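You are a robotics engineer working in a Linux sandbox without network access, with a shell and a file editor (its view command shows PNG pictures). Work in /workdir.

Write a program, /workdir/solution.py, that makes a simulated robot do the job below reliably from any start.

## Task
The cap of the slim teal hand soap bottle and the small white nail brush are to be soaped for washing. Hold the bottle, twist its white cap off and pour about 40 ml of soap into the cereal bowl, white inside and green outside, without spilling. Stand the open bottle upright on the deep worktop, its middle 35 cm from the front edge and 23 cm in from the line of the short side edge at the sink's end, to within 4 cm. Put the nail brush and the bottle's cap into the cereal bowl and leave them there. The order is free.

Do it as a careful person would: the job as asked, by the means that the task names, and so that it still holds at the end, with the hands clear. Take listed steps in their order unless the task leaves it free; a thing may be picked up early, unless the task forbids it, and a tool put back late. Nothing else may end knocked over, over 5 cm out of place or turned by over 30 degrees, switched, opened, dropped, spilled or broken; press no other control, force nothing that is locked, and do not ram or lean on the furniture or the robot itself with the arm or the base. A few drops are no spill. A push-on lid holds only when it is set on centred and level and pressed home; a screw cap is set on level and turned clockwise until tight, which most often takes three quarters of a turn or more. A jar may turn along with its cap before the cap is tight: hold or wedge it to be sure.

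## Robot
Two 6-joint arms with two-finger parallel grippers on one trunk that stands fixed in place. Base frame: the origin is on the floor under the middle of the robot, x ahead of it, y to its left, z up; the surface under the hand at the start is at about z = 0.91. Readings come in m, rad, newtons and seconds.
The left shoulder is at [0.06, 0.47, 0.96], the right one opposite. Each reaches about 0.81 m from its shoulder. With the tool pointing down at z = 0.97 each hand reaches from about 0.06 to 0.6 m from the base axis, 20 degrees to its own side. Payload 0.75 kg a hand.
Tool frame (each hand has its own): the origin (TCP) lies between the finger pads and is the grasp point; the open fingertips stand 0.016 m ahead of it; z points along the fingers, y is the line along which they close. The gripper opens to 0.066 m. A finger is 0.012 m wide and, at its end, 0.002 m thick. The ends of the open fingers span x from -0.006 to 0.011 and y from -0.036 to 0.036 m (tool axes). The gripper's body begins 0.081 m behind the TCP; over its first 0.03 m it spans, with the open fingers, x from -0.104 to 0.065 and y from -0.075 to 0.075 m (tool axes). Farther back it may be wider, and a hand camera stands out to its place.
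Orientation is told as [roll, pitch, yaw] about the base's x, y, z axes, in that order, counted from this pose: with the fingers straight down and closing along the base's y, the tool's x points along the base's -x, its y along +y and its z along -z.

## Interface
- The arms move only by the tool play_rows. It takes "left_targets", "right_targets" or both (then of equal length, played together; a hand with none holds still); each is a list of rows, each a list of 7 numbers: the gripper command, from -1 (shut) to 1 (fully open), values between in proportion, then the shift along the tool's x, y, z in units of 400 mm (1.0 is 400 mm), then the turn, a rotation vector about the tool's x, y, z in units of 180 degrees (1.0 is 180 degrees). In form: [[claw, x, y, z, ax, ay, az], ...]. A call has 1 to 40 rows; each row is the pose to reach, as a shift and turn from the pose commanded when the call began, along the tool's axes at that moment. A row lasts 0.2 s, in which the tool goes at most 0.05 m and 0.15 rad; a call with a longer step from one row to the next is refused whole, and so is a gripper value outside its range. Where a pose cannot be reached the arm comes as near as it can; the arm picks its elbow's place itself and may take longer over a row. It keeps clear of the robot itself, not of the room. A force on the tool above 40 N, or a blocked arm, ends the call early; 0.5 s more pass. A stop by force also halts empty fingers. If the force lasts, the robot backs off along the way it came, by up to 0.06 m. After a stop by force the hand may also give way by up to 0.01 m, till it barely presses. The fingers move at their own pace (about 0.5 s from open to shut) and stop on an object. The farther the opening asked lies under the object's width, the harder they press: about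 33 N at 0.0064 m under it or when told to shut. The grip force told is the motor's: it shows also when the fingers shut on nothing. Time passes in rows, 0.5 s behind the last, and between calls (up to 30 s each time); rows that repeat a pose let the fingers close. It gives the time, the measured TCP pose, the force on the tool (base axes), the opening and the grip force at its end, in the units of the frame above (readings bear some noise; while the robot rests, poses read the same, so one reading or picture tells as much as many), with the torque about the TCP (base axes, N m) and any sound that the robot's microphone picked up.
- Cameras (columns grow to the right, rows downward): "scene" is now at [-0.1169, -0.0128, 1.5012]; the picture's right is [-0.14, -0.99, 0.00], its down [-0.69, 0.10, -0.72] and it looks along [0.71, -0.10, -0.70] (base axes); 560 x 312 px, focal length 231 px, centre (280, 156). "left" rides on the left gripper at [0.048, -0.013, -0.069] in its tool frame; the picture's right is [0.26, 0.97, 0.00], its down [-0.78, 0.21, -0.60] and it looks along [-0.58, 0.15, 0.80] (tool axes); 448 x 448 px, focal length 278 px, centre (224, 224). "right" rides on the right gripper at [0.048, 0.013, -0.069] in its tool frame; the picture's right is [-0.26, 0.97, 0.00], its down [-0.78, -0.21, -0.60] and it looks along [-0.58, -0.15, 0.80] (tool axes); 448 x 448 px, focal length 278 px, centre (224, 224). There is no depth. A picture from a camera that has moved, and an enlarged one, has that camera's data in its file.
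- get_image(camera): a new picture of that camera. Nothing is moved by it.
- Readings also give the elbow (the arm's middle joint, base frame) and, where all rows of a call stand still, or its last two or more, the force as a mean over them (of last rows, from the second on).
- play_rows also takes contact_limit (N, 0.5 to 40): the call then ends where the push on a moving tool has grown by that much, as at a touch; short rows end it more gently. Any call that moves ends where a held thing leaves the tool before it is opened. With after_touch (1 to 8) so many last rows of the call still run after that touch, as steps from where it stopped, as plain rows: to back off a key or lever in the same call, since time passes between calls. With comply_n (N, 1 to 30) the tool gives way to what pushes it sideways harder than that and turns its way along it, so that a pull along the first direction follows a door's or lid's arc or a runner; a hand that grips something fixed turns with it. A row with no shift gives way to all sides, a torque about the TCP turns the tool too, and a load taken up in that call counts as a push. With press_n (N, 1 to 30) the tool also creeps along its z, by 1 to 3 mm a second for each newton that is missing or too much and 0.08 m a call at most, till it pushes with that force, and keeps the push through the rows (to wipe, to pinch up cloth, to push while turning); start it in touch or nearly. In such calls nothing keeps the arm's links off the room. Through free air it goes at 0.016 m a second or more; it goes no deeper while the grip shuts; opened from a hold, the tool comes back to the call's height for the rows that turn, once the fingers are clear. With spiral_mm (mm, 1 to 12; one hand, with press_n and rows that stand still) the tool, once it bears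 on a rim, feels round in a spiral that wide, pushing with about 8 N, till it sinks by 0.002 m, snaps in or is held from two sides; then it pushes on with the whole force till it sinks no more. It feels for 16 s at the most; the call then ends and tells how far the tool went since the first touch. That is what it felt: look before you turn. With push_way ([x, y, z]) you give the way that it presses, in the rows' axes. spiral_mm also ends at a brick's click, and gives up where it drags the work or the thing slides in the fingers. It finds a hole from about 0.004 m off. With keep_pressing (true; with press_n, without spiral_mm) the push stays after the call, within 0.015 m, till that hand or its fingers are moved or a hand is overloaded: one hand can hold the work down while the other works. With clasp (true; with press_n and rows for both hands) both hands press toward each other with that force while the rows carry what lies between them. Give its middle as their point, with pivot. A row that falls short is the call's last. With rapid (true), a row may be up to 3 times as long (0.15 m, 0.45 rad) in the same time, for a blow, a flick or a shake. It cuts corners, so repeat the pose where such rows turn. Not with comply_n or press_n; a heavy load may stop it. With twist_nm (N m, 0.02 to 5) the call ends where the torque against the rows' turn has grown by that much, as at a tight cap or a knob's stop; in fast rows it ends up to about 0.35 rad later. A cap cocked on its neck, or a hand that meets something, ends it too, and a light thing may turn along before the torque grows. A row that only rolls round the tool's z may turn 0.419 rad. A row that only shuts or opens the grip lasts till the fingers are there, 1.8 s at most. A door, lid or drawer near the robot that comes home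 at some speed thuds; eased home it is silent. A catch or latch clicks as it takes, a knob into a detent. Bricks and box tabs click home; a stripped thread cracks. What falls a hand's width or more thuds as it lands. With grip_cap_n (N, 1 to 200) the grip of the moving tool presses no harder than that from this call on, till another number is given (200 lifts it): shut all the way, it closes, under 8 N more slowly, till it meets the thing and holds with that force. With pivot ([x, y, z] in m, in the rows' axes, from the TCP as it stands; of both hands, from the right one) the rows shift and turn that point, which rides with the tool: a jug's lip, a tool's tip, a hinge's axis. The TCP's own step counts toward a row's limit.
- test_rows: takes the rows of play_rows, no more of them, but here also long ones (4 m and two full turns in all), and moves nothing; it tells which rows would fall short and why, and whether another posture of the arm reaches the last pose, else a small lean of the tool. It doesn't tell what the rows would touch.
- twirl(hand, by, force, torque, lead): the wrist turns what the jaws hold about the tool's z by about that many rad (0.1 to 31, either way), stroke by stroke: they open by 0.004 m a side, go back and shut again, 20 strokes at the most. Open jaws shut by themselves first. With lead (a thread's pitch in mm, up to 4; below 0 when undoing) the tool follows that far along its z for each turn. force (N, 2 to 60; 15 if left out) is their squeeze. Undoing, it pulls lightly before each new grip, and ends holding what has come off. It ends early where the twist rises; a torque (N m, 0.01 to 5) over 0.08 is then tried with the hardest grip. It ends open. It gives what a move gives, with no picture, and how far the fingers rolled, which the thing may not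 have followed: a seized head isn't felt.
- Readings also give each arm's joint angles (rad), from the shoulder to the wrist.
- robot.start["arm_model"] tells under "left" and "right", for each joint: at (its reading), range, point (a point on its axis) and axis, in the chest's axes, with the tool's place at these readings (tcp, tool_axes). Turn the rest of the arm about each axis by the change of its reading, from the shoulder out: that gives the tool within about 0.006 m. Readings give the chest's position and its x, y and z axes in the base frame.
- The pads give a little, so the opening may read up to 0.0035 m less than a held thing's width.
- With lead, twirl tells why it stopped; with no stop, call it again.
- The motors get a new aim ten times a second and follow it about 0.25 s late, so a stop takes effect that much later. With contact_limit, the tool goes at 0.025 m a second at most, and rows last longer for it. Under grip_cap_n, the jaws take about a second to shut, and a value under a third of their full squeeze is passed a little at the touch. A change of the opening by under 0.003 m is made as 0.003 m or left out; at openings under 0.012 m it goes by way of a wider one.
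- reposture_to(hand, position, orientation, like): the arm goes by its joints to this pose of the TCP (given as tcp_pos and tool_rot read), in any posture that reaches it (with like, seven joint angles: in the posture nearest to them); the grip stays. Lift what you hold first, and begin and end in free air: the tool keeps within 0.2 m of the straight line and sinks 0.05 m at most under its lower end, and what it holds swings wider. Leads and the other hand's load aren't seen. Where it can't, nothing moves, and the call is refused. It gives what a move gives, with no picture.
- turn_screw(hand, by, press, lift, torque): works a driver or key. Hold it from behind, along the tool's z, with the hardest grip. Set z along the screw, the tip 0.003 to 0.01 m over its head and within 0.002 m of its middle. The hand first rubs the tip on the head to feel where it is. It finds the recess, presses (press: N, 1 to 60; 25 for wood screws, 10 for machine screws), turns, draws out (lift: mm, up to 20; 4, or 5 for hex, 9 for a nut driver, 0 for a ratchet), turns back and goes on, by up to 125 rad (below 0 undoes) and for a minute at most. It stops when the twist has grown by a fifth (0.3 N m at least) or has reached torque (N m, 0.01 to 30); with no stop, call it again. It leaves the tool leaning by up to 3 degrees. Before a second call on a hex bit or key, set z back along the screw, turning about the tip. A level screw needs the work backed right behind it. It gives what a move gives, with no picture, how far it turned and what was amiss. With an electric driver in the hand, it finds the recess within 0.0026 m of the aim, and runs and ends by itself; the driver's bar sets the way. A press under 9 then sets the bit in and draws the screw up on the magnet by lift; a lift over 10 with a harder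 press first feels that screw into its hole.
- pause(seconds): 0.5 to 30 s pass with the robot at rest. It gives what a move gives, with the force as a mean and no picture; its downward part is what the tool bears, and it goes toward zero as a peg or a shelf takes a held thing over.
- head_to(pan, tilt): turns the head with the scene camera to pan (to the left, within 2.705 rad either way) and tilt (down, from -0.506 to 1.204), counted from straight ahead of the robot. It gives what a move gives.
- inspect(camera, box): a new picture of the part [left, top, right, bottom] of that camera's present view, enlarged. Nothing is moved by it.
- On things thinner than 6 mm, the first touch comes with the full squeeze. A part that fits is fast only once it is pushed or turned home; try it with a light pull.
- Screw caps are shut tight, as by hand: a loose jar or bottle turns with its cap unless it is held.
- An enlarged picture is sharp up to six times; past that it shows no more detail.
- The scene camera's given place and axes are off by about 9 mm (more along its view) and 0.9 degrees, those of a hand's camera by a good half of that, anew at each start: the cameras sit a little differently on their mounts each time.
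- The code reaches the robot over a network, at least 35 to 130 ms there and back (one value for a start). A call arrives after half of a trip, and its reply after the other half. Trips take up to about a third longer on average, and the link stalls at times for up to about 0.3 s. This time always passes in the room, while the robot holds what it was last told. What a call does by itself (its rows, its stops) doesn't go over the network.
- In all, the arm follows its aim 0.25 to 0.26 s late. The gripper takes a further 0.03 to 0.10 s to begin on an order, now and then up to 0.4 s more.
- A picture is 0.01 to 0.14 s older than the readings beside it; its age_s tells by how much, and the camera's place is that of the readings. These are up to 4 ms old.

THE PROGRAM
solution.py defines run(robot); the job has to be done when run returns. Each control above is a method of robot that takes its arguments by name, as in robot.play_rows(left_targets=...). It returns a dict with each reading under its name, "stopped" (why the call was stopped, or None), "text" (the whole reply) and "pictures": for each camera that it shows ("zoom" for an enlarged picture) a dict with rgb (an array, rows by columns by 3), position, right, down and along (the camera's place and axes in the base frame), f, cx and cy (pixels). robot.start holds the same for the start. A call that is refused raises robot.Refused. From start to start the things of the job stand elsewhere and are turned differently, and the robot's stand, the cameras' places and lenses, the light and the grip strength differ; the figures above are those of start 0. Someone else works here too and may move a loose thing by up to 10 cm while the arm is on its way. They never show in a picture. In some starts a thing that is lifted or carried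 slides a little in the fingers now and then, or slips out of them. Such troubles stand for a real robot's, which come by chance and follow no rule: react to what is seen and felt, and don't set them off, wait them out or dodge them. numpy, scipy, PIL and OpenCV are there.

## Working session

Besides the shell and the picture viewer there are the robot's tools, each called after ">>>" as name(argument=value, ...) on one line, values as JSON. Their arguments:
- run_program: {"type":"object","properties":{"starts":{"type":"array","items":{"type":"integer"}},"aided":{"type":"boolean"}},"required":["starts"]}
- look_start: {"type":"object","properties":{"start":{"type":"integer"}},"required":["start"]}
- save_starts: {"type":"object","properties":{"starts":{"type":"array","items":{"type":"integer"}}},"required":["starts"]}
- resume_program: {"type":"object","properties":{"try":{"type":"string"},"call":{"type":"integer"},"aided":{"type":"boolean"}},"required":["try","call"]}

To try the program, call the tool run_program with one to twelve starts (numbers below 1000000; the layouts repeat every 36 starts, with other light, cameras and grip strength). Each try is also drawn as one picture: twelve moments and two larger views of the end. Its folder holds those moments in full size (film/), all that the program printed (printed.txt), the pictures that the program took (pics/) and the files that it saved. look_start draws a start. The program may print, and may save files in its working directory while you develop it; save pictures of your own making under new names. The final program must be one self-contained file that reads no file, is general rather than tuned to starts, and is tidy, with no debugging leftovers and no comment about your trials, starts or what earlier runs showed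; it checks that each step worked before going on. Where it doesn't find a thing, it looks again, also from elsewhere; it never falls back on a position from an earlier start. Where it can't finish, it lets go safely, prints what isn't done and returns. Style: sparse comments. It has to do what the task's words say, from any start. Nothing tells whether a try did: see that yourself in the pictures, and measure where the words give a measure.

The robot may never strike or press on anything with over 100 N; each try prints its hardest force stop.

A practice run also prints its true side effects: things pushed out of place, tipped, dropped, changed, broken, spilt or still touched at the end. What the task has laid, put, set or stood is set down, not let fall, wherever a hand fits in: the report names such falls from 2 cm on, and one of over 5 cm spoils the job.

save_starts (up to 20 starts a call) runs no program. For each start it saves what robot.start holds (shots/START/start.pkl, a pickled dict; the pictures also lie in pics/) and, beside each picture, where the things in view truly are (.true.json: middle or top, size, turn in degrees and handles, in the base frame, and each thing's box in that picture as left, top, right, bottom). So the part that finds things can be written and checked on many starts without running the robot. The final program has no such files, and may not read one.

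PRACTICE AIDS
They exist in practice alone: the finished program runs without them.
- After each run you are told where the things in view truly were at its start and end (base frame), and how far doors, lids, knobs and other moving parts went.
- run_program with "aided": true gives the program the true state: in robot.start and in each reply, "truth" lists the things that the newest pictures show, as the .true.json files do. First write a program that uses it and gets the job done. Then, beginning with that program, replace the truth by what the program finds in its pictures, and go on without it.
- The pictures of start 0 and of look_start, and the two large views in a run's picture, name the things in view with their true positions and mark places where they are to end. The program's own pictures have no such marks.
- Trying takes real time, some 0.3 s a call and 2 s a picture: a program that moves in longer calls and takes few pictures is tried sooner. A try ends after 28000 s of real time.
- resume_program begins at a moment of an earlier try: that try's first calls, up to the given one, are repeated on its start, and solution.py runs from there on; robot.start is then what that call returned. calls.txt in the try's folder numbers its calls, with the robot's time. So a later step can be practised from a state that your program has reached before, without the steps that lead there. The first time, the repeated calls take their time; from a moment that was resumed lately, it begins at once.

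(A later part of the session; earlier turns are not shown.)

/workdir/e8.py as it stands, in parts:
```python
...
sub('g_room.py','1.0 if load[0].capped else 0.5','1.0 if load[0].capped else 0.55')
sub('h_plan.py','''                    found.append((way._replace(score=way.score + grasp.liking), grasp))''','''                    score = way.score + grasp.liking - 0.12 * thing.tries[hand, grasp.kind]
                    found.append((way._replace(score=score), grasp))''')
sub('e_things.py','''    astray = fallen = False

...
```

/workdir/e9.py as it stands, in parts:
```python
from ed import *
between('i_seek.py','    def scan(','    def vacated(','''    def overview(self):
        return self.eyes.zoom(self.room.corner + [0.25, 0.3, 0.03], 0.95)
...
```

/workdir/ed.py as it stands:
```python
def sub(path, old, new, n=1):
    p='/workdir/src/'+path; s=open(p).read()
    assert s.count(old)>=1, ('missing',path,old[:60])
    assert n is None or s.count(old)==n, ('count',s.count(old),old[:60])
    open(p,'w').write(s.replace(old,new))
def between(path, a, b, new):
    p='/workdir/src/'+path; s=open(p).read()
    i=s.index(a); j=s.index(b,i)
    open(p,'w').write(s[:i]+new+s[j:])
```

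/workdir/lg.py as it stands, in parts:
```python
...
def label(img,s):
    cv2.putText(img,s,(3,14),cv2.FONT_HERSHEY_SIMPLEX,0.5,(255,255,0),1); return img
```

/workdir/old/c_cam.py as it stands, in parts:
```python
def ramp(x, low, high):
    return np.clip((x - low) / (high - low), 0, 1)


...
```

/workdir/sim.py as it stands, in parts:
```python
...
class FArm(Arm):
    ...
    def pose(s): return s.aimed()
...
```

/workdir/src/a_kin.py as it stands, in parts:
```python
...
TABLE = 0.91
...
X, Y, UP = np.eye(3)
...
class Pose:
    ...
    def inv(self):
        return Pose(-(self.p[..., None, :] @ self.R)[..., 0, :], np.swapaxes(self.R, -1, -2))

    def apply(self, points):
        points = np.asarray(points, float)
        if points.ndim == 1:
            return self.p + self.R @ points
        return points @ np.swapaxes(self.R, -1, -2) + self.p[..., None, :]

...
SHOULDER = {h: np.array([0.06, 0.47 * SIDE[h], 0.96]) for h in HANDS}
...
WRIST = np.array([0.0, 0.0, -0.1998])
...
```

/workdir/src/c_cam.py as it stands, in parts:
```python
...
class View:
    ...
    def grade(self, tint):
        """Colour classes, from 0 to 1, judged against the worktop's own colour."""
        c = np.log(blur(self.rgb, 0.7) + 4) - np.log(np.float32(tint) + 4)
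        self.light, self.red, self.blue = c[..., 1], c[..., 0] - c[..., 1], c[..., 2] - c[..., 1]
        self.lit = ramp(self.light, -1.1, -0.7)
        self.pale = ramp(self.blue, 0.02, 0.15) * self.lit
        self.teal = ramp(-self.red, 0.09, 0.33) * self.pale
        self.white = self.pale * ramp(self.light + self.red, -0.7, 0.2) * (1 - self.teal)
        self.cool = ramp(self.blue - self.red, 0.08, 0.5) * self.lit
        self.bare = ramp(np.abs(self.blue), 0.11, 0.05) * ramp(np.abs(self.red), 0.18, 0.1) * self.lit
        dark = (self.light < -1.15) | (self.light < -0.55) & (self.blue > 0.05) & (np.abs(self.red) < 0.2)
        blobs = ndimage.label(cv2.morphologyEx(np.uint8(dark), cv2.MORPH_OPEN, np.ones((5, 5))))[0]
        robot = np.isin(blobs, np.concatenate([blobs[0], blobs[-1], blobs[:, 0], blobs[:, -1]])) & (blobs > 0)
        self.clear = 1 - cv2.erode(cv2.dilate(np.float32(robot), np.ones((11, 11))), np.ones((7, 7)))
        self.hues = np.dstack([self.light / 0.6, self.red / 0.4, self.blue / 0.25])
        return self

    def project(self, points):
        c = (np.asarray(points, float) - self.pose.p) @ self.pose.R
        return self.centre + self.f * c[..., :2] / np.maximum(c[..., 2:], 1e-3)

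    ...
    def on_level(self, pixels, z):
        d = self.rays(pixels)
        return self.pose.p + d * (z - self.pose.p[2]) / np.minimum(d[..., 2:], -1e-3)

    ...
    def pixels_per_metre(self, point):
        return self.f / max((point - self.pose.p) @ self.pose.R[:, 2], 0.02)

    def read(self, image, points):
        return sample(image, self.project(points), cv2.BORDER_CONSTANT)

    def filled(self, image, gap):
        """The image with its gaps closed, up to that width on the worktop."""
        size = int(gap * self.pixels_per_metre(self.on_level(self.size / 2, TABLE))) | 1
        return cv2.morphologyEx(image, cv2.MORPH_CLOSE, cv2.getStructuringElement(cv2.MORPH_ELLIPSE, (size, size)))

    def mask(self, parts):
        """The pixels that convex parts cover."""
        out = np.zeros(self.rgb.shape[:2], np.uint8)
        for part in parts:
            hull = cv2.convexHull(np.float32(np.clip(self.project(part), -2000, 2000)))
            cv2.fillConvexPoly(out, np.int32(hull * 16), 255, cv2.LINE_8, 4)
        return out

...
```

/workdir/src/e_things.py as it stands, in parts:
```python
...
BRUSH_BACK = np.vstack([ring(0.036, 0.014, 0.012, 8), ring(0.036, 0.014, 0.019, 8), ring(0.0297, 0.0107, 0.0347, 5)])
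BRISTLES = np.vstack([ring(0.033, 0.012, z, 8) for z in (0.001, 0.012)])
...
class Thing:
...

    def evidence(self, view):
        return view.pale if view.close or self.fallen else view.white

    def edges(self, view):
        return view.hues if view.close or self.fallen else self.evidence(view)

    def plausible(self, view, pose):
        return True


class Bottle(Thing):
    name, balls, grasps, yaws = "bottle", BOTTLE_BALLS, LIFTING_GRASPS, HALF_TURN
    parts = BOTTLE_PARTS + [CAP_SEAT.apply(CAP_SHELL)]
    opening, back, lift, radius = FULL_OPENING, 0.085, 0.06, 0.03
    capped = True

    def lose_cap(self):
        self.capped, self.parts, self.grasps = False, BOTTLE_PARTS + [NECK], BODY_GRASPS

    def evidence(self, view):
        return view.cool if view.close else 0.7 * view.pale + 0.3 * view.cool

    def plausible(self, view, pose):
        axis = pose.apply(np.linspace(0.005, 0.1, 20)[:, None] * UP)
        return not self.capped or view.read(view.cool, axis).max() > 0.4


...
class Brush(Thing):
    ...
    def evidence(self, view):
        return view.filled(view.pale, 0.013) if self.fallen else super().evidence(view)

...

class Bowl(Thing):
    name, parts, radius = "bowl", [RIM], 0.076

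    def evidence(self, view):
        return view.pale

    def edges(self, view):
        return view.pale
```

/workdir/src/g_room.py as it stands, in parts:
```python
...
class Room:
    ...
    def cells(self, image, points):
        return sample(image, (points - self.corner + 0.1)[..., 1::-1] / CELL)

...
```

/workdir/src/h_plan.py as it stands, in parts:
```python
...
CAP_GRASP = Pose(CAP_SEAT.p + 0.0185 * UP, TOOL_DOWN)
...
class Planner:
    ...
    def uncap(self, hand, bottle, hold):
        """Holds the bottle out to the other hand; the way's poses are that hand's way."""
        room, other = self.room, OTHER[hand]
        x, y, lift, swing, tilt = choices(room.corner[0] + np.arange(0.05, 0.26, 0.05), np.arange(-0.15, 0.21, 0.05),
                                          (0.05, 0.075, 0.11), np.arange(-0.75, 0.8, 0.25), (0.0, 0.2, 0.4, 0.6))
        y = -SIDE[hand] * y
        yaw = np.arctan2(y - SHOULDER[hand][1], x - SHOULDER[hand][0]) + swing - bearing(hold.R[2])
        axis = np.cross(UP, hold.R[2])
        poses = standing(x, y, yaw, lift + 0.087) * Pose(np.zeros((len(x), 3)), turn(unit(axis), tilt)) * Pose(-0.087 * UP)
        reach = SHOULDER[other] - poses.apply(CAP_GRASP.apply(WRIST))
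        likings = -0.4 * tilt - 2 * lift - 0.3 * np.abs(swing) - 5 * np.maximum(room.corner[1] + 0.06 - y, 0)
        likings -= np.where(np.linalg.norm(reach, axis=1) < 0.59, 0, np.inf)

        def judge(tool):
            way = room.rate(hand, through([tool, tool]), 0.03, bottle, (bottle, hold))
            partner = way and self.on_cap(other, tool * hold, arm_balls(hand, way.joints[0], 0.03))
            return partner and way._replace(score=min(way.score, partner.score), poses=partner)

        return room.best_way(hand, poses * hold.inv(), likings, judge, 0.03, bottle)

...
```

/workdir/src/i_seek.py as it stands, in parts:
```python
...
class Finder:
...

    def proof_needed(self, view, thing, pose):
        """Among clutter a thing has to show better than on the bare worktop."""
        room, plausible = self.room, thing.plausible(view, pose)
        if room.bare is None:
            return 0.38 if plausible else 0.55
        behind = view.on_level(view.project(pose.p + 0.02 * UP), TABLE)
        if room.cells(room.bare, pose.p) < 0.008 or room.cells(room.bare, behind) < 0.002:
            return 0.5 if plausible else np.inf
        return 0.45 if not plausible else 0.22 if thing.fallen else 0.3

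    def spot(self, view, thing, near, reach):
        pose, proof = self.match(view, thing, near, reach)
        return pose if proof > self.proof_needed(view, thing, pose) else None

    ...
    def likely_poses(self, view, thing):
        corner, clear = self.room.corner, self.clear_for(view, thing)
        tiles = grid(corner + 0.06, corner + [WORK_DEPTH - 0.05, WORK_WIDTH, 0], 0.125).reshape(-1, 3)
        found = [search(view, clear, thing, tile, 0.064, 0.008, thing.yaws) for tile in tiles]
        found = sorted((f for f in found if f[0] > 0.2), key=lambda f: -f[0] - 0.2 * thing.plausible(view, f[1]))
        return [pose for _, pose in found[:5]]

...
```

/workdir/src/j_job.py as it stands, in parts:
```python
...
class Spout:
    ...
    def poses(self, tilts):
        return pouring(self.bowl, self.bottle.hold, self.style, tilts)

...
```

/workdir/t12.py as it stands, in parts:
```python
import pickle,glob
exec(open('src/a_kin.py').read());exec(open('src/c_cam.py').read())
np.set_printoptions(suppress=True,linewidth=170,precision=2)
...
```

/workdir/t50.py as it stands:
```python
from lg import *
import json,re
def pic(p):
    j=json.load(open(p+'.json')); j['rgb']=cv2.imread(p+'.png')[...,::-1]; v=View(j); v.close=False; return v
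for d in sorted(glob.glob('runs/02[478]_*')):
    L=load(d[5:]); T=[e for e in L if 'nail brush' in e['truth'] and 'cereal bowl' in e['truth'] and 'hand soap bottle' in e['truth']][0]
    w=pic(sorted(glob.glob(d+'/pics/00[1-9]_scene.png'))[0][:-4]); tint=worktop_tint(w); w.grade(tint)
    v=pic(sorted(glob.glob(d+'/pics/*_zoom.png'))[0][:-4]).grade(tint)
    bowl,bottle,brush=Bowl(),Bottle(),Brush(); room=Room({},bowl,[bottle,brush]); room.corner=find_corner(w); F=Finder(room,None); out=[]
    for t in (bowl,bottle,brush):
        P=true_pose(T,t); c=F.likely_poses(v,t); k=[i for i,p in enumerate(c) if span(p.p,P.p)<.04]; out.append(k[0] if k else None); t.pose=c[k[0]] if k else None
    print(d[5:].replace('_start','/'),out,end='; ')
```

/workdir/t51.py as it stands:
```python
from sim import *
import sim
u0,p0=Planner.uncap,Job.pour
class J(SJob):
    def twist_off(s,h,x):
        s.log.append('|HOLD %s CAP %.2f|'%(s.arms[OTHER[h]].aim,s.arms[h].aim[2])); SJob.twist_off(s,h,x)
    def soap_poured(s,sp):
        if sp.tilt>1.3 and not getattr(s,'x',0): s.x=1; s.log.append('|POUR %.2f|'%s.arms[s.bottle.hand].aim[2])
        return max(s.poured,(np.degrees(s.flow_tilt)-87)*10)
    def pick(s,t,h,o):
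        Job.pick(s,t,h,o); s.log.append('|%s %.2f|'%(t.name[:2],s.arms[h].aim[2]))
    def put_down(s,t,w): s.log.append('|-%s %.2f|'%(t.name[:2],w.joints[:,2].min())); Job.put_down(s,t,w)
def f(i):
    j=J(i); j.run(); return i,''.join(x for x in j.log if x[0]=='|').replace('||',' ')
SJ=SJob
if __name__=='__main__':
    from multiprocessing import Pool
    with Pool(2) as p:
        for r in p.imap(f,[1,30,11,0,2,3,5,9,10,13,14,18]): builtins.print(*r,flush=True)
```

View /workdir/v/a.png

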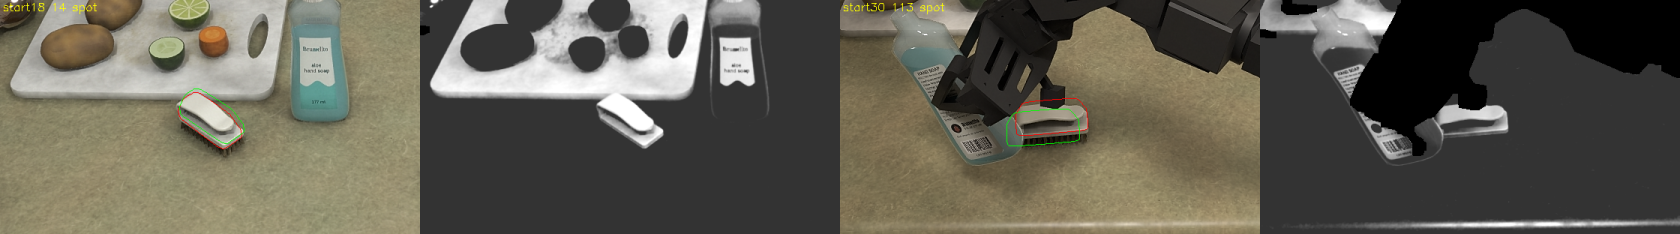

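```bash
cd /workdir; export OMP_NUM_THREADS=1; cat > e10.py <<'E'
from ed import *
between('e_things.py','''    def evidence(self, view):
        return view.pale if view.close or self.fallen''','class Bottle(','''    def evidence(self, view):
        return view.pale

    def edges(self, view):
        return view.hues

    def marked(self, view, pose):
        """Whether the thing's own mark shows at that pose; None where it has none to show."""


''')
sub('e_things.py','''    def plausible(self, view, pose):
        axis = pose.apply(np.linspace(0.005, 0.1, 20)[:, None] * UP)
        return not self.capped or view.read(view.cool, axis).max() > 0.4
''','''    def edges(self, view):
        return view.hues if view.close else self.evidence(view)

    def marked(self, view, pose):
        """The teal soap, while there is enough of it to show round the label."""
        if self.capped:
            return view.read(view.cool, pose.apply(np.linspace(0.005, 0.1, 20)[:, None] * UP)).max() > 0.4
''')
between('e_things.py','        return view.filled(view.pale, 0.013)','class Bowl(','''        return view.filled(view.pale, 0.013) if self.fallen else view.pale

    def marked(self, view, pose):
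        """The dark bristles under its back, unless it is seen from straight above."""
        band = view.mask([pose.apply(BRISTLES)]) > view.mask([pose.apply(BRUSH_BACK)])
        if not self.fallen and band.sum() > (0.009 * view.pixels_per_metre(pose.p)) ** 2:
            return (view.clear * (view.light < -0.85))[band].mean() > 0.15


''')
sub('e_things.py','''    def evidence(self, view):
        return view.pale

    def edges(self, view):
        return view.pale
''','''    def edges(self, view):
        return view.pale
''')
sub('c_cam.py','''        self.white = self.pale * ramp(self.light + self.red, -0.7, 0.2) * (1 - self.teal)
''','')
between('i_seek.py','    def proof_needed(','    def spot(','''    def proof_needed(self, view, thing, pose):
        """A thing that doesn't show its mark has to show better, above all among clutter."""
        room, marked = self.room, thing.marked(view, pose)
        if marked:
            return 0.3
        behind = view.on_level(view.project(pose.p + 0.02 * UP), TABLE)
        if room.bare is None or room.cells(room.bare, pose.p) < 0.008 or room.cells(room.bare, behind) < 0.002:
            return 0.55 if marked is None else np.inf
        return 0.45 if marked is not None else 0.22 if thing.fallen else 0.3

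''')
sub('i_seek.py','0.2 * thing.plausible(view, f[1]))','0.2 * bool(thing.marked(view, f[1])))')
sub('h_plan.py','''        reach = SHOULDER[other] - poses.apply(CAP_GRASP.apply(WRIST))
''','''        reach, own_reach = [np.linalg.norm(SHOULDER[h] - (poses * tool).apply(WRIST), axis=1)
                            for h, tool in ((other, CAP_GRASP), (hand, hold.inv()))]
''')
sub('h_plan.py','''        likings -= np.where(np.linalg.norm(reach, axis=1) < 0.59, 0, np.inf)
''','''        likings -= np.where(reach < 0.59, 0.4 * ramp(np.maximum(reach, own_reach), 0.55, 0.59), np.inf)
''')
E
python3 e10.py; grep -n "white\|plausible" src/*; ./build.sh; python3 t51.py | cut -c1-75; python3 t50.py
```

```text
2212 solution.py
1 |bo 0.88 HOLD [1.2  0.54 1.11 0.   0.57 0.  ] CAP 1.42 POUR 2.32 -bo 1.02
30 |bo 0.89 HOLD [ 1.03  0.5   1.11  0.36  0.74 -0.49] CAP 1.16 POUR 1.73 -
11 |bo 0.81 -bo 0.84 bo 1.00 HOLD [ 1.02  0.47  1.23  0.47  0.61 -0.6 ] CAP
0 |bo 0.96 HOLD [ 1.2   0.54  1.11  0.    0.57 -0.  ] CAP 1.42 POUR 2.37 -b
2 |bo 1.83 HOLD [ 1.04  0.24  1.58  0.59  0.51 -0.74] CAP 1.18 POUR 0.86 -b
3 |bo 1.64 HOLD [ 1.12  0.53  1.18  0.63  0.5  -0.74] CAP 1.32 POUR 1.86 -b
5 |bo 1.41 HOLD [ 1.03  0.5   1.11  0.36  0.74 -0.49] CAP 1.16 POUR 2.30 -b
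9 |bo 0.94 HOLD [ 1.12  0.53  1.18  0.63  0.5  -0.74] CAP 1.32 POUR 2.25 -b
10 |bo 1.33 HOLD [ 1.05  0.25  1.43  0.39  0.69 -0.54] CAP 1.06 POUR 2.01 -
13 |bo 0.85 HOLD [ 1.03  0.5   1.11  0.36  0.74 -0.49] CAP 1.16 POUR 2.29 -
14 |bo 1.12 HOLD [ 0.87  0.29  1.41  0.53  0.91 -0.86] CAP 1.16 POUR 1.37 -
18 |bo 1.08 HOLD [ 1.12  0.53  1.18  0.63  0.5  -0.74] CAP 1.32 POUR 1.13 -
024/11 [0, 0, 0]; 024/13 [0, 0, 0]; 024/19 [0, 0, 0]; 024/2 [0, 0, 0]; 024/21 [0, 0, 0]; 024/29 [0, 0, 0]; 024/34 [0, 0, 0]; 024/9 [0, 0, 0]; 027/12 [0, 0, 0]; 027/15 [0, 0, 0]; 027/16 [0, 1, 0]; 027/17 [0, 0, 0]; 027/18 [0, 0, 1]; 027/20 [0, 0, 0]; 027/22 [0, 0, 0]; 027/23 [0, 0, 0]; 027/25 [0, 0, 0]; 027/4 [0, 0, 0]; 027/6 [0, 0, 0]; 027/8 [0, 0, 0]; 028/15 [0, 0, 0]; 028/17 [0, 0, 0]; 028/22 [0, 0, 0]; 028/27 [0, 0, 0]; 028/30 [0, 0, 0]; 028/31 [0, 0, 0]; 028/32 [0, 0, 0]; 028/33 [0, 0, 0]; 028/35 [0, 0, 0]; 028/43 [0, 0, 0]; 028/47 [0, 0, 0]; 028/57 [0, 0, 0]; 
```

```bash
cd /workdir; grep -l "slipped\|doesn't show\|left the tool\|leaves the tool\|thud" runs/*/dev.txt | tr '\n' ' '; echo; ls -d runs/0[2-3]* | wc -l; for f in $(grep -l "slipped" runs/*/dev.txt); do echo $f; grep -B4 -A3 "slipped" $f | cut -c1-220 | head -12; done; echo; grep -h "width" runs/02[478]*/dev.txt runs/030*/dev.txt | awk '{print $5,$6}' | sort | uniq -c | sort -rn | head
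```

```text
runs/024_start2/dev.txt 
65

      4 bottle 0.0277
      3 nail brush
      2 bottle 0.0267
      2 bottle 0.0265
      1 right bottle
      1 cap 0.025
      1 bottle 0.0276
      1 bottle 0.0274
      1 bottle 0.0261
```

```bash
cd /workdir; grep -B8 -A12 "doesn't show\|left the tool\|leaves the tool\|thud" runs/024_start2/dev.txt | cut -c1-200 | head -50; grep -H "width.*nail\|width.*cap" runs/02[478]*/dev.txt runs/030*/dev.txt | cut -c1-120; grep -H "held nail\|held cap" runs/02[478]*/dev.txt runs/030*/dev.txt | awk -F'[][]' '{n=split($4,a," "); m=0; for(i=1;i<=n;i++){x=a[i]+0; if(x<0)x=-x; if(x>m)m=x}; if(m>10&&m<200) print}' | cut -c6-130
```

```text
[278 303.3]    in soap cap hand True
[281 303.3] > sink nail brush
[282 303.3] > pick nail brush left 
[284 316.0]    grip left 0.054 0.0538 lag [-1.  1.  7.]
[287 320.8]    respot nail brush hand OK score 0.43 share 0.52 shift [-3. -7.] err [-1. -5.] yaw -2
[291 323.1]    respot nail brush hand OK score 0.46 share 0.56 shift [-2. -0.] err [-3. -6.] yaw 3
[293 326.0]    grip left 0.0 0.0271 lag [-0. -1. -0.]
[294 327.1] > put_down nail brush 0.72
[295 329.8] !! play_rows stopped in row 5 (left hand): the held thing left the tool; the commanded pose is now the measured one None ["left joints allow a turn about the tool's z of: [5.236, -0.698]",
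[295 329.8]    width left nail brush 0.0271 -> 0.0
[295 329.8] ## Trouble in putting the nail brush in the bowl: the left arm stopped short (stopped in row 5 (left hand): the held thing left the tool; the commanded pose is now the measured one)
[296 331.8]    grip left 0.054 0.054 lag [1. 0. 0.]
[298 332.5]    MOVED nail brush [0.35, 0.166, 0.929] -> [0.39, 0.215, 0.924] yaw -81.0 43.0 tilt 90
[298 332.5]    spot nail brush head no score 0.33 share 0.22 shift [48. 59.] err [6. 3.] yaw 5
[299 332.5]    spot nail brush head no score 0.40 share 0.42 shift [42. 61.] err [1. 4.] yaw -6
[301 332.5]    spot nail brush head no score 0.63 share 0.56 shift [-4. -3.] err [145. 240.] yaw 42
[302 332.5]    spot nail brush head no score 0.33 share 0.46 shift [18. 22.] err [299.  40.] yaw 47
[303 332.5]    spot nail brush head no score 0.32 share 0.45 shift [2. 1.] err [299.  40.] yaw 47
[304 332.5]    spot nail brush head no score 0.38 share 0.43 shift [-8. -6.] err [-0.  4.] yaw -6
[306 338.0]    spot nail brush head OK score 0.62 share 0.51 shift [36. 61.] err [-6.  4.] yaw -0
[308 338.0] > sink nail brush
[309 338.0] > pick nail brush left 
[310 342.5]    grip left 0.054 0.054 lag [-0.  0.  4.]
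runs/024_start13/dev.txt:[199 216.8]    width left cap 0.025 -> 0.0229
runs/024_start13/dev.txt:[267 277.2]    width right nail brush 0.0269 -> 0.0286
runs/024_start13/dev.txt:[268 286.0]    width right nail brush 0.0286 -> 0.0269
runs/024_start2/dev.txt:[295 329.8]    width left nail brush 0.0271 -> 0.0
024_start13/dev.txt:[201 217.6]    held cap off (tool axes) [12.  3. -0.] tilt true/own 1 0 w 0.0229
024_start13/dev.txt:[271 289.1]    held nail brush off (tool axes) [20. -3. 12.] tilt true/own 23 29 w 0.0269
024_start21/dev.txt:[277 326.1]    held nail brush off (tool axes) [ 5. 13. -2.] tilt true/own 1 0 w 0.0269
024_start29/dev.txt:[360 434.7]    held nail brush off (tool axes) [ 12.  -3. -10.] tilt true/own 29 29 w 0.0266
028_start35/dev.txt:[248 308.3]    held nail brush off (tool axes) [-22.  -2.  -5.] tilt true/own 29 29 w 0.027
028_start35/dev.txt:[250 311.4]    held nail brush off (tool axes) [-21.   1.  -5.] tilt true/own 31 31 w 0.027
028_start35/dev.txt:[252 315.3]    held nail brush off (tool axes) [-17.   2.  -4.] tilt true/own 20 20 w 0.027
028_start35/dev.txt:[255 319.3]    held nail brush off (tool axes) [-15.  -1.  -4.] tilt true/own 14 14 w 0.027
028_start57/dev.txt:[268 373.3]    held nail brush off (tool axes) [-12.   5.  -3.] tilt true/own 2 0 w 0.0269
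```

```bash
cd /workdir; ls; wc -l src/*; cat build.sh; awk 'length>120{print FILENAME": "FNR": "length}' src/[a-k]_*
```

```text
__pycache__
br.pkl
build.sh
cal9.pkl
dev.py
e10.py
e2.py
e3.py
e4.py
e5.py
e6.py
e7.py
e8.py
e9.py
ed.py
exp1.py
hb.pkl
held22.pkl
lay.py
layouts.pkl
lg.py
lst.py
lst2.py
mont.py
off.pkl
old
pics
runs
sc.pkl
shots
sim.py
sim0.txt
sim1.txt
solution.py
src
start0
t1.py
t10.py
t11.py
t12.py
t13.py
t14.py
t15.py
t16.py
t17.py
t18.py
t19.py
t2.py
t20.py
t21.py
t22.py
t23.py
t24.py
t25.py
t26.py
t27.py
t28.py
t29.py
t3.py
t30.py
t31.py
t32.py
t33.py
t34.py
t35.py
t36.py
t37.py
t38.py
t39.py
t4.py
t40.py
t41.py
t42.py
t43.py
t44.py
t45.py
t46.py
t47.py
t48.py
t49.py
t5.py
t50.py
t51.py
t52.py
t6.py
t7.py
t8.py
t9.py
v
   194 src/a_kin.py
   147 src/b_arm.py
   199 src/c_cam.py
    38 src/d_cal.py
   166 src/e_things.py
   200 src/f_find.py
   190 src/g_room.py
   212 src/h_plan.py
   138 src/i_seek.py
   585 src/j_job.py
   143 src/x_dev.py
  2212 total
#!/bin/bash
cd /workdir; cat src/[a-k]_*.py > solution.py; [ "$1" = final ] || cat src/x_dev.py >> solution.py; python3 -m py_compile solution.py && wc -l solution.py
src/f_find.py: 197: 125
src/g_room.py: 124: 121
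src/g_room.py: 156: 121
src/h_plan.py: 78: 121
src/h_plan.py: 97: 125
src/h_plan.py: 146: 125
src/h_plan.py: 181: 123
src/h_plan.py: 212: 122
```

```bash
cd /workdir; cat src/a_kin* src/b_arm*
```

```text
"""Uncaps the hand soap, pours 40 ml into the bowl, stands the bottle and lays cap and brush in the soap.

Lengths are in metres and angles in radians, in the robot's base frame unless told otherwise.
"""
import heapq
from collections import Counter, namedtuple
from itertools import product

import cv2
import numpy as np
from scipy import ndimage
from scipy.optimize import least_squares, minimize
from scipy.spatial.distance import cdist
from scipy.spatial.transform import Rotation

TABLE = 0.91
GOAL_FROM_CORNER = np.array([0.35, 0.23, 0.0])
DOSE_ML = 40.0

X, Y, UP = np.eye(3)
DEGREE = np.pi / 180
HANDS = ("left", "right")
OTHER = {"left": "right", "right": "left"}
SIDE = {"left": 1.0, "right": -1.0}


class Trouble(Exception):
    """A step didn't work and has to be thought over."""


# ---------------------------------------------------------------- geometry

def unit(v):
    return np.asarray(v, float) / (np.linalg.norm(v) + 1e-12)


def span(a, b):
    """Level distance between two points."""
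    return float(np.hypot(a[0] - b[0], a[1] - b[1]))


def turn_vector(v):
    v = np.array(v, float)
    return cv2.Rodrigues(v)[0] if v.ndim == 1 else Rotation.from_rotvec(v).as_matrix()


def turn(axis, angle):
    return turn_vector(np.multiply.outer(angle, axis))


def rot_vector(R):
    return Rotation.from_matrix(np.array(R)).as_rotvec()


def heading(angle):
    return np.array([np.cos(angle), np.sin(angle), 0.0])


def bearing(v):
    return float(np.arctan2(v[1], v[0]))


def wrap(angle, period=2 * np.pi):
    return (angle + period / 2) % period - period / 2


def ramp(x, low, high):
    return np.clip((x - low) / (high - low), 0, 1)


class Pose:
    """A place and axes, or an array of them."""

    def __init__(self, p, R=np.eye(3)):
        self.p, self.R = np.asarray(p, float), np.asarray(R, float)

    def __mul__(self, other):
        return Pose(self.p + (self.R @ other.p[..., None])[..., 0], self.R @ other.R)

    def __getitem__(self, k):
        return Pose(self.p[k], self.R[k])

    def inv(self):
        return Pose(-(self.p[..., None, :] @ self.R)[..., 0, :], np.swapaxes(self.R, -1, -2))

    def apply(self, points):
        points = np.asarray(points, float)
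        if points.ndim == 1:
            return self.p + self.R @ points
        return points @ np.swapaxes(self.R, -1, -2) + self.p[..., None, :]

    def shifted(self, d):
        return Pose(self.p + d, self.R)

    def backed(self, d):
        return self.shifted(-d * self.R[..., 2])

    def turned(self, R, about):
        return Pose(about + R @ (self.p - about), R @ self.R)

    def yaw(self):
        return bearing(self.R[:, 0])


def standing(x, y, yaw=0.0, lift=0.0):
    x, y, yaw, lift = np.broadcast_arrays(x, y, yaw, lift)
    return Pose(np.stack([x, y, TABLE + lift], -1), turn(UP, yaw))


def choices(*ranges):
    """Every combination of the ranges, as one array for each."""
    return np.array(list(product(*ranges))).T


def through(poses, step=0.02, angle=0.08, pivot=np.zeros(3)):
    """Even steps from the first pose through the others, with the pivot going straight."""
    places, axes = [poses[0].p[None]], [poses[0].R[None]]
    for a, b in zip(poses, poses[1:]):
        w = rot_vector(b.R @ a.R.T)
        n = int(np.ceil(max(np.linalg.norm(b.p - a.p) / step, np.linalg.norm(w) / angle, 1e-6)))
        share = np.arange(1, n + 1)[:, None] / n
        R = turn_vector(share * w) @ a.R
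        places.append((1 - share) * a.apply(pivot) + share * b.apply(pivot) - R @ pivot)
        axes.append(R)
    return Pose(np.vstack(places), np.vstack(axes))


# ---------------------------------------------------------------- arm kinematics

TOOL_DOWN = np.diag([-1.0, 1.0, -1.0])
SHOULDER = {h: np.array([0.06, 0.47 * SIDE[h], 0.96]) for h in HANDS}
UPPER_ARM, FOREARM, ELBOW_OFFSET = 0.3059, 0.30, 0.1961
WRIST = np.array([0.0, 0.0, -0.1998])
JOINT_LOW = np.array([-3.054, -1.815, 0.035, -3.054, -1.833, -3.054])
JOINT_HIGH = np.array([3.054, 1.222, 3.107, 3.054, 2.199, 3.054])
FULL_OPENING = 0.066
FINGERTIP = np.array([0.003, 0.0, 0.016])


def tool_axes(yaw, pitch):
    """Fingers pointing along yaw and pitch below level, closing level."""
    return turn(UP, yaw) @ turn(Y, pitch - np.pi / 2) @ TOOL_DOWN


def arm_points(hand, q):
    """Elbow, wrist and tool pose for six joint angles (or an array of such)."""
    s, q = -SIDE[hand], np.moveaxis(np.asarray(q, float), -1, 0)
    waist = turn(UP, s * q[0])
    elbow = SHOULDER[hand] + (waist @ turn(Y, q[1] + ELBOW_OFFSET))[..., 2] * UPPER_ARM
    fore = waist @ turn(Y, q[1] + q[2])
    wrist = elbow + fore[..., 2] * FOREARM
    R = fore @ turn(UP, s * q[3]) @ turn(Y, q[4]) @ turn(UP, s * q[5])
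    return elbow, wrist, Pose(wrist - R @ WRIST, R)


def tool_at(hand, q):
    return arm_points(hand, q)[2]


def solve_arm(hand, pose, bend):
    """Joint angles for poses, with the wrist bent the way of bend's sign; beyond reach the elbow is straight."""
    s, way = -SIDE[hand], 1.0 if bend > 0 else -1.0
    w = np.moveaxis(pose.apply(WRIST) - SHOULDER[hand], -1, 0)
    d = np.linalg.norm(w, axis=0)
    yaw, lean = np.arctan2(w[1], w[0]), np.arctan2(np.hypot(w[0], w[1]), w[2])
    upper = lean - np.arccos(np.clip((UPPER_ARM ** 2 + d * d - FOREARM ** 2) / (2 * UPPER_ARM * d), -1, 1))
    fore = lean + np.arccos(np.clip((FOREARM ** 2 + d * d - UPPER_ARM ** 2) / (2 * FOREARM * d), -1, 1))
    M = turn(Y, -fore) @ turn(UP, -yaw) @ pose.R
    return np.stack([s * yaw, upper - ELBOW_OFFSET, fore - upper + ELBOW_OFFSET,
                     s * np.arctan2(way * M[..., 1, 2], way * M[..., 0, 2]),
                     way * np.arccos(np.clip(M[..., 2, 2], -1, 1)),
                     s * np.arctan2(way * M[..., 2, 1], -way * M[..., 2, 0])], -1)


def joint_margin(q):
    """How far joint angles keep from their stops, a stretched elbow and a straight wrist."""
    stops = np.minimum(q - JOINT_LOW, JOINT_HIGH - q).min(-1)
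    return np.minimum(stops, np.minimum(q[..., 2] - ELBOW_OFFSET - 0.1, np.abs(q[..., 4]) - 0.05))


def track(hand, poses, bend, margin=0.1):
    """Joint angles along an array of poses; None where the arm can't follow them smoothly."""
    q = solve_arm(hand, poses, bend)
    if joint_margin(q).min() < margin or (len(q) > 1 and np.abs(np.diff(q, axis=0)).max() > 0.45):
        return None
    return q


def joint_line(a, b, step):
    """Joint angles from a to b, easing in and out and skipping the wrist's straight position."""
    t = np.linspace(0, 1, int(np.max(np.abs(b - a) * [1, 1, 1, 0.6, 0.6, 0.6]) / step) + 3)[:, None]
    q = a + (b - a) * (0.3 * t + 0.7 * t * t * (3 - 2 * t))
    q[1:, 4] = np.copysign(np.maximum(np.abs(q[1:, 4]), 0.18), q[1:, 4])
    return q


# ---------------------------------------------------------------- moving

JOINT_FRICTION = np.array([0.003, 0.0145, 0.0075, 0.004, 0.004, 0.004])


def joint_sag(q):
    return np.array([0, 0.012 + 0.018 * np.sin(q[1] + ELBOW_OFFSET), 0.012, 0, 0.001, 0])


class Arm:
    """One arm: where it is, where it is meant to be, and the lead that its soft joints need."""

    def __init__(self, hand, state):
        self.hand, self.state = hand, state
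        self.zero = np.zeros(6)
        self.grip = 1.0
        self.way_out = []
        self.resume_from_reading()

    def resume_from_reading(self):
        self.command, self.aim = self.reading(), self.joints()
        self.lean, self.trim = np.zeros(6), np.zeros(6)
        self.in_step = False

    def reading(self):
        R = Rotation.from_euler("xyz", self.state[self.hand + "_tool_rot"]).as_matrix()
        return Pose(self.state[self.hand + "_tcp_pos"], R @ TOOL_DOWN)

    def joints(self):
        return np.delete(np.array(self.state[self.hand + "_joint angles"], float), 2) + self.zero

    def error(self):
        """Takes poses as the motors read them to where they truly are."""
        q = self.joints()
        return tool_at(self.hand, q) * tool_at(self.hand, q - self.zero).inv()

    def pose(self):
        return self.error() * self.reading()

    def aimed(self):
        return tool_at(self.hand, self.aim)

    def width(self):
        return self.state[self.hand + "_width"]

    def opening(self):
        return (self.grip + 1) / 2 * FULL_OPENING

    def led(self, q):
        motor = q - self.zero - joint_sag(q) + JOINT_FRICTION * self.lean + self.trim
        return tool_at(self.hand, np.clip(motor, JOINT_LOW + 0.005, JOINT_HIGH - 0.005))

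    def commands(self, joint_path):
        out = [self.command]
        for q in joint_path:
            self.lean = np.clip(self.lean + (q - self.aim) / 0.002, -1, 1)
            self.trim *= np.exp(-np.abs(q - self.aim) / 0.3)
            self.aim = np.array(q)
            out.append(self.led(q))
        return through(out, 0.048, 0.144)[1:]

    def rows(self, poses):
        steps = self.command.inv() * poses
        return np.column_stack([np.full(len(steps.p), self.grip), steps.p / 0.4, rot_vector(steps.R) / np.pi]).tolist()


class Body:
    """The robot's controls, in true base coordinates."""

    def __init__(self, robot):
        self.robot = robot
        self.state = dict(robot.start)
        self.arms = {h: Arm(h, self.state) for h in HANDS}

    def call(self, control, **arguments):
        try:
            reply = getattr(self.robot, control)(**arguments)
        except self.robot.Refused as refusal:
            raise Trouble(f"{control} was refused: {refusal}") from refusal
        self.state.update(reply)
        return reply

    def check(self, hand, reply):
        why = reply["stopped"] or ("out of reach" if "out of reach" in reply["text"] else None)
        if why:
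            self.arms[hand].resume_from_reading()
            raise Trouble(f"the {hand} arm stopped short ({why})")

    def play(self, hand, joint_path):
        arm = self.arms[hand]
        poses = arm.commands(joint_path)
        for i in range(0, len(poses.p), 40):
            part = poses[i:i + 40]
            self.check(hand, self.call("play_rows", **{hand + "_targets": arm.rows(part)}))
            arm.command = part[-1]

    def move(self, hand, *poses, step=0.012, angle=0.08, pivot=np.zeros(3)):
        arm = self.arms[hand]
        path = track(hand, through([arm.aimed(), *poses], step, angle, pivot), arm.aim[4], 0.0)
        if path is None:
            raise Trouble(f"the {hand} arm can't follow its path")
        self.play(hand, path[1:])

    def reposture(self, hand, q):
        """Goes joint by joint, which also brings the commanded pose in step with the robot's."""
        arm = self.arms[hand]
        arm.lean, arm.trim = ramp(q - arm.aim, -0.01, 0.01) * 2 - 1, np.zeros(6)
        pose = arm.led(q)
        reply = self.call("reposture_to", hand=hand, position=pose.p.tolist(),
                          orientation=Rotation.from_matrix(pose.R @ TOOL_DOWN).as_euler("xyz").tolist(),
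                          like=np.insert(q - arm.zero, 2, 0.0).tolist())
        arm.command, arm.aim, arm.in_step = pose, np.array(q), True
        self.check(hand, reply)

    def follow(self, hand, path):
        """Goes through postures; rows can't take the wrist through its straight position, reposture can."""
        arm = self.arms[hand]
        for part in np.split(path, np.flatnonzero(np.diff(np.sign(path[:, 4]))) + 1):
            if not arm.in_step or arm.aim[4] * part[0, 4] < 0:
                self.reposture(hand, part[0])
            self.play(hand, part)

    def settle(self, hand, tolerance=0.0015, tries=3):
        """Takes up what lag is left, joint by joint."""
        arm = self.arms[hand]
        for _ in range(tries):
            now, goal = arm.pose(), arm.aimed()
            if np.linalg.norm(goal.p - now.p) < tolerance and np.linalg.norm(rot_vector(goal.R @ now.R.T)) < 0.012:
                return
            lag = wrap(arm.aim - solve_arm(hand, now, arm.aim[4]))
            lag[np.abs(lag) < 0.0012] = 0
            arm.trim = np.clip(arm.trim + lag * np.where(lag * arm.lean > 0, 0.9, 0.5), -0.04, 0.04)
            arm.lean = np.where(lag == 0, arm.lean, np.sign(lag))
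            self.play(hand, [arm.aim])

    def hold_still(self, hand):
        """Takes off the lead for friction, so that a jolt doesn't make the arm creep on."""
        self.arms[hand].lean = np.zeros(6)
        self.play(hand, [self.arms[hand].aim])

    def set_grip(self, hand, width):
        arm = self.arms[hand]
        arm.grip = float(np.clip(2 * width / FULL_OPENING - 1, -1, 1))
        self.call("play_rows", **{hand + "_targets": [[arm.grip, 0, 0, 0, 0, 0, 0]] * 2})
        return arm.width()
```

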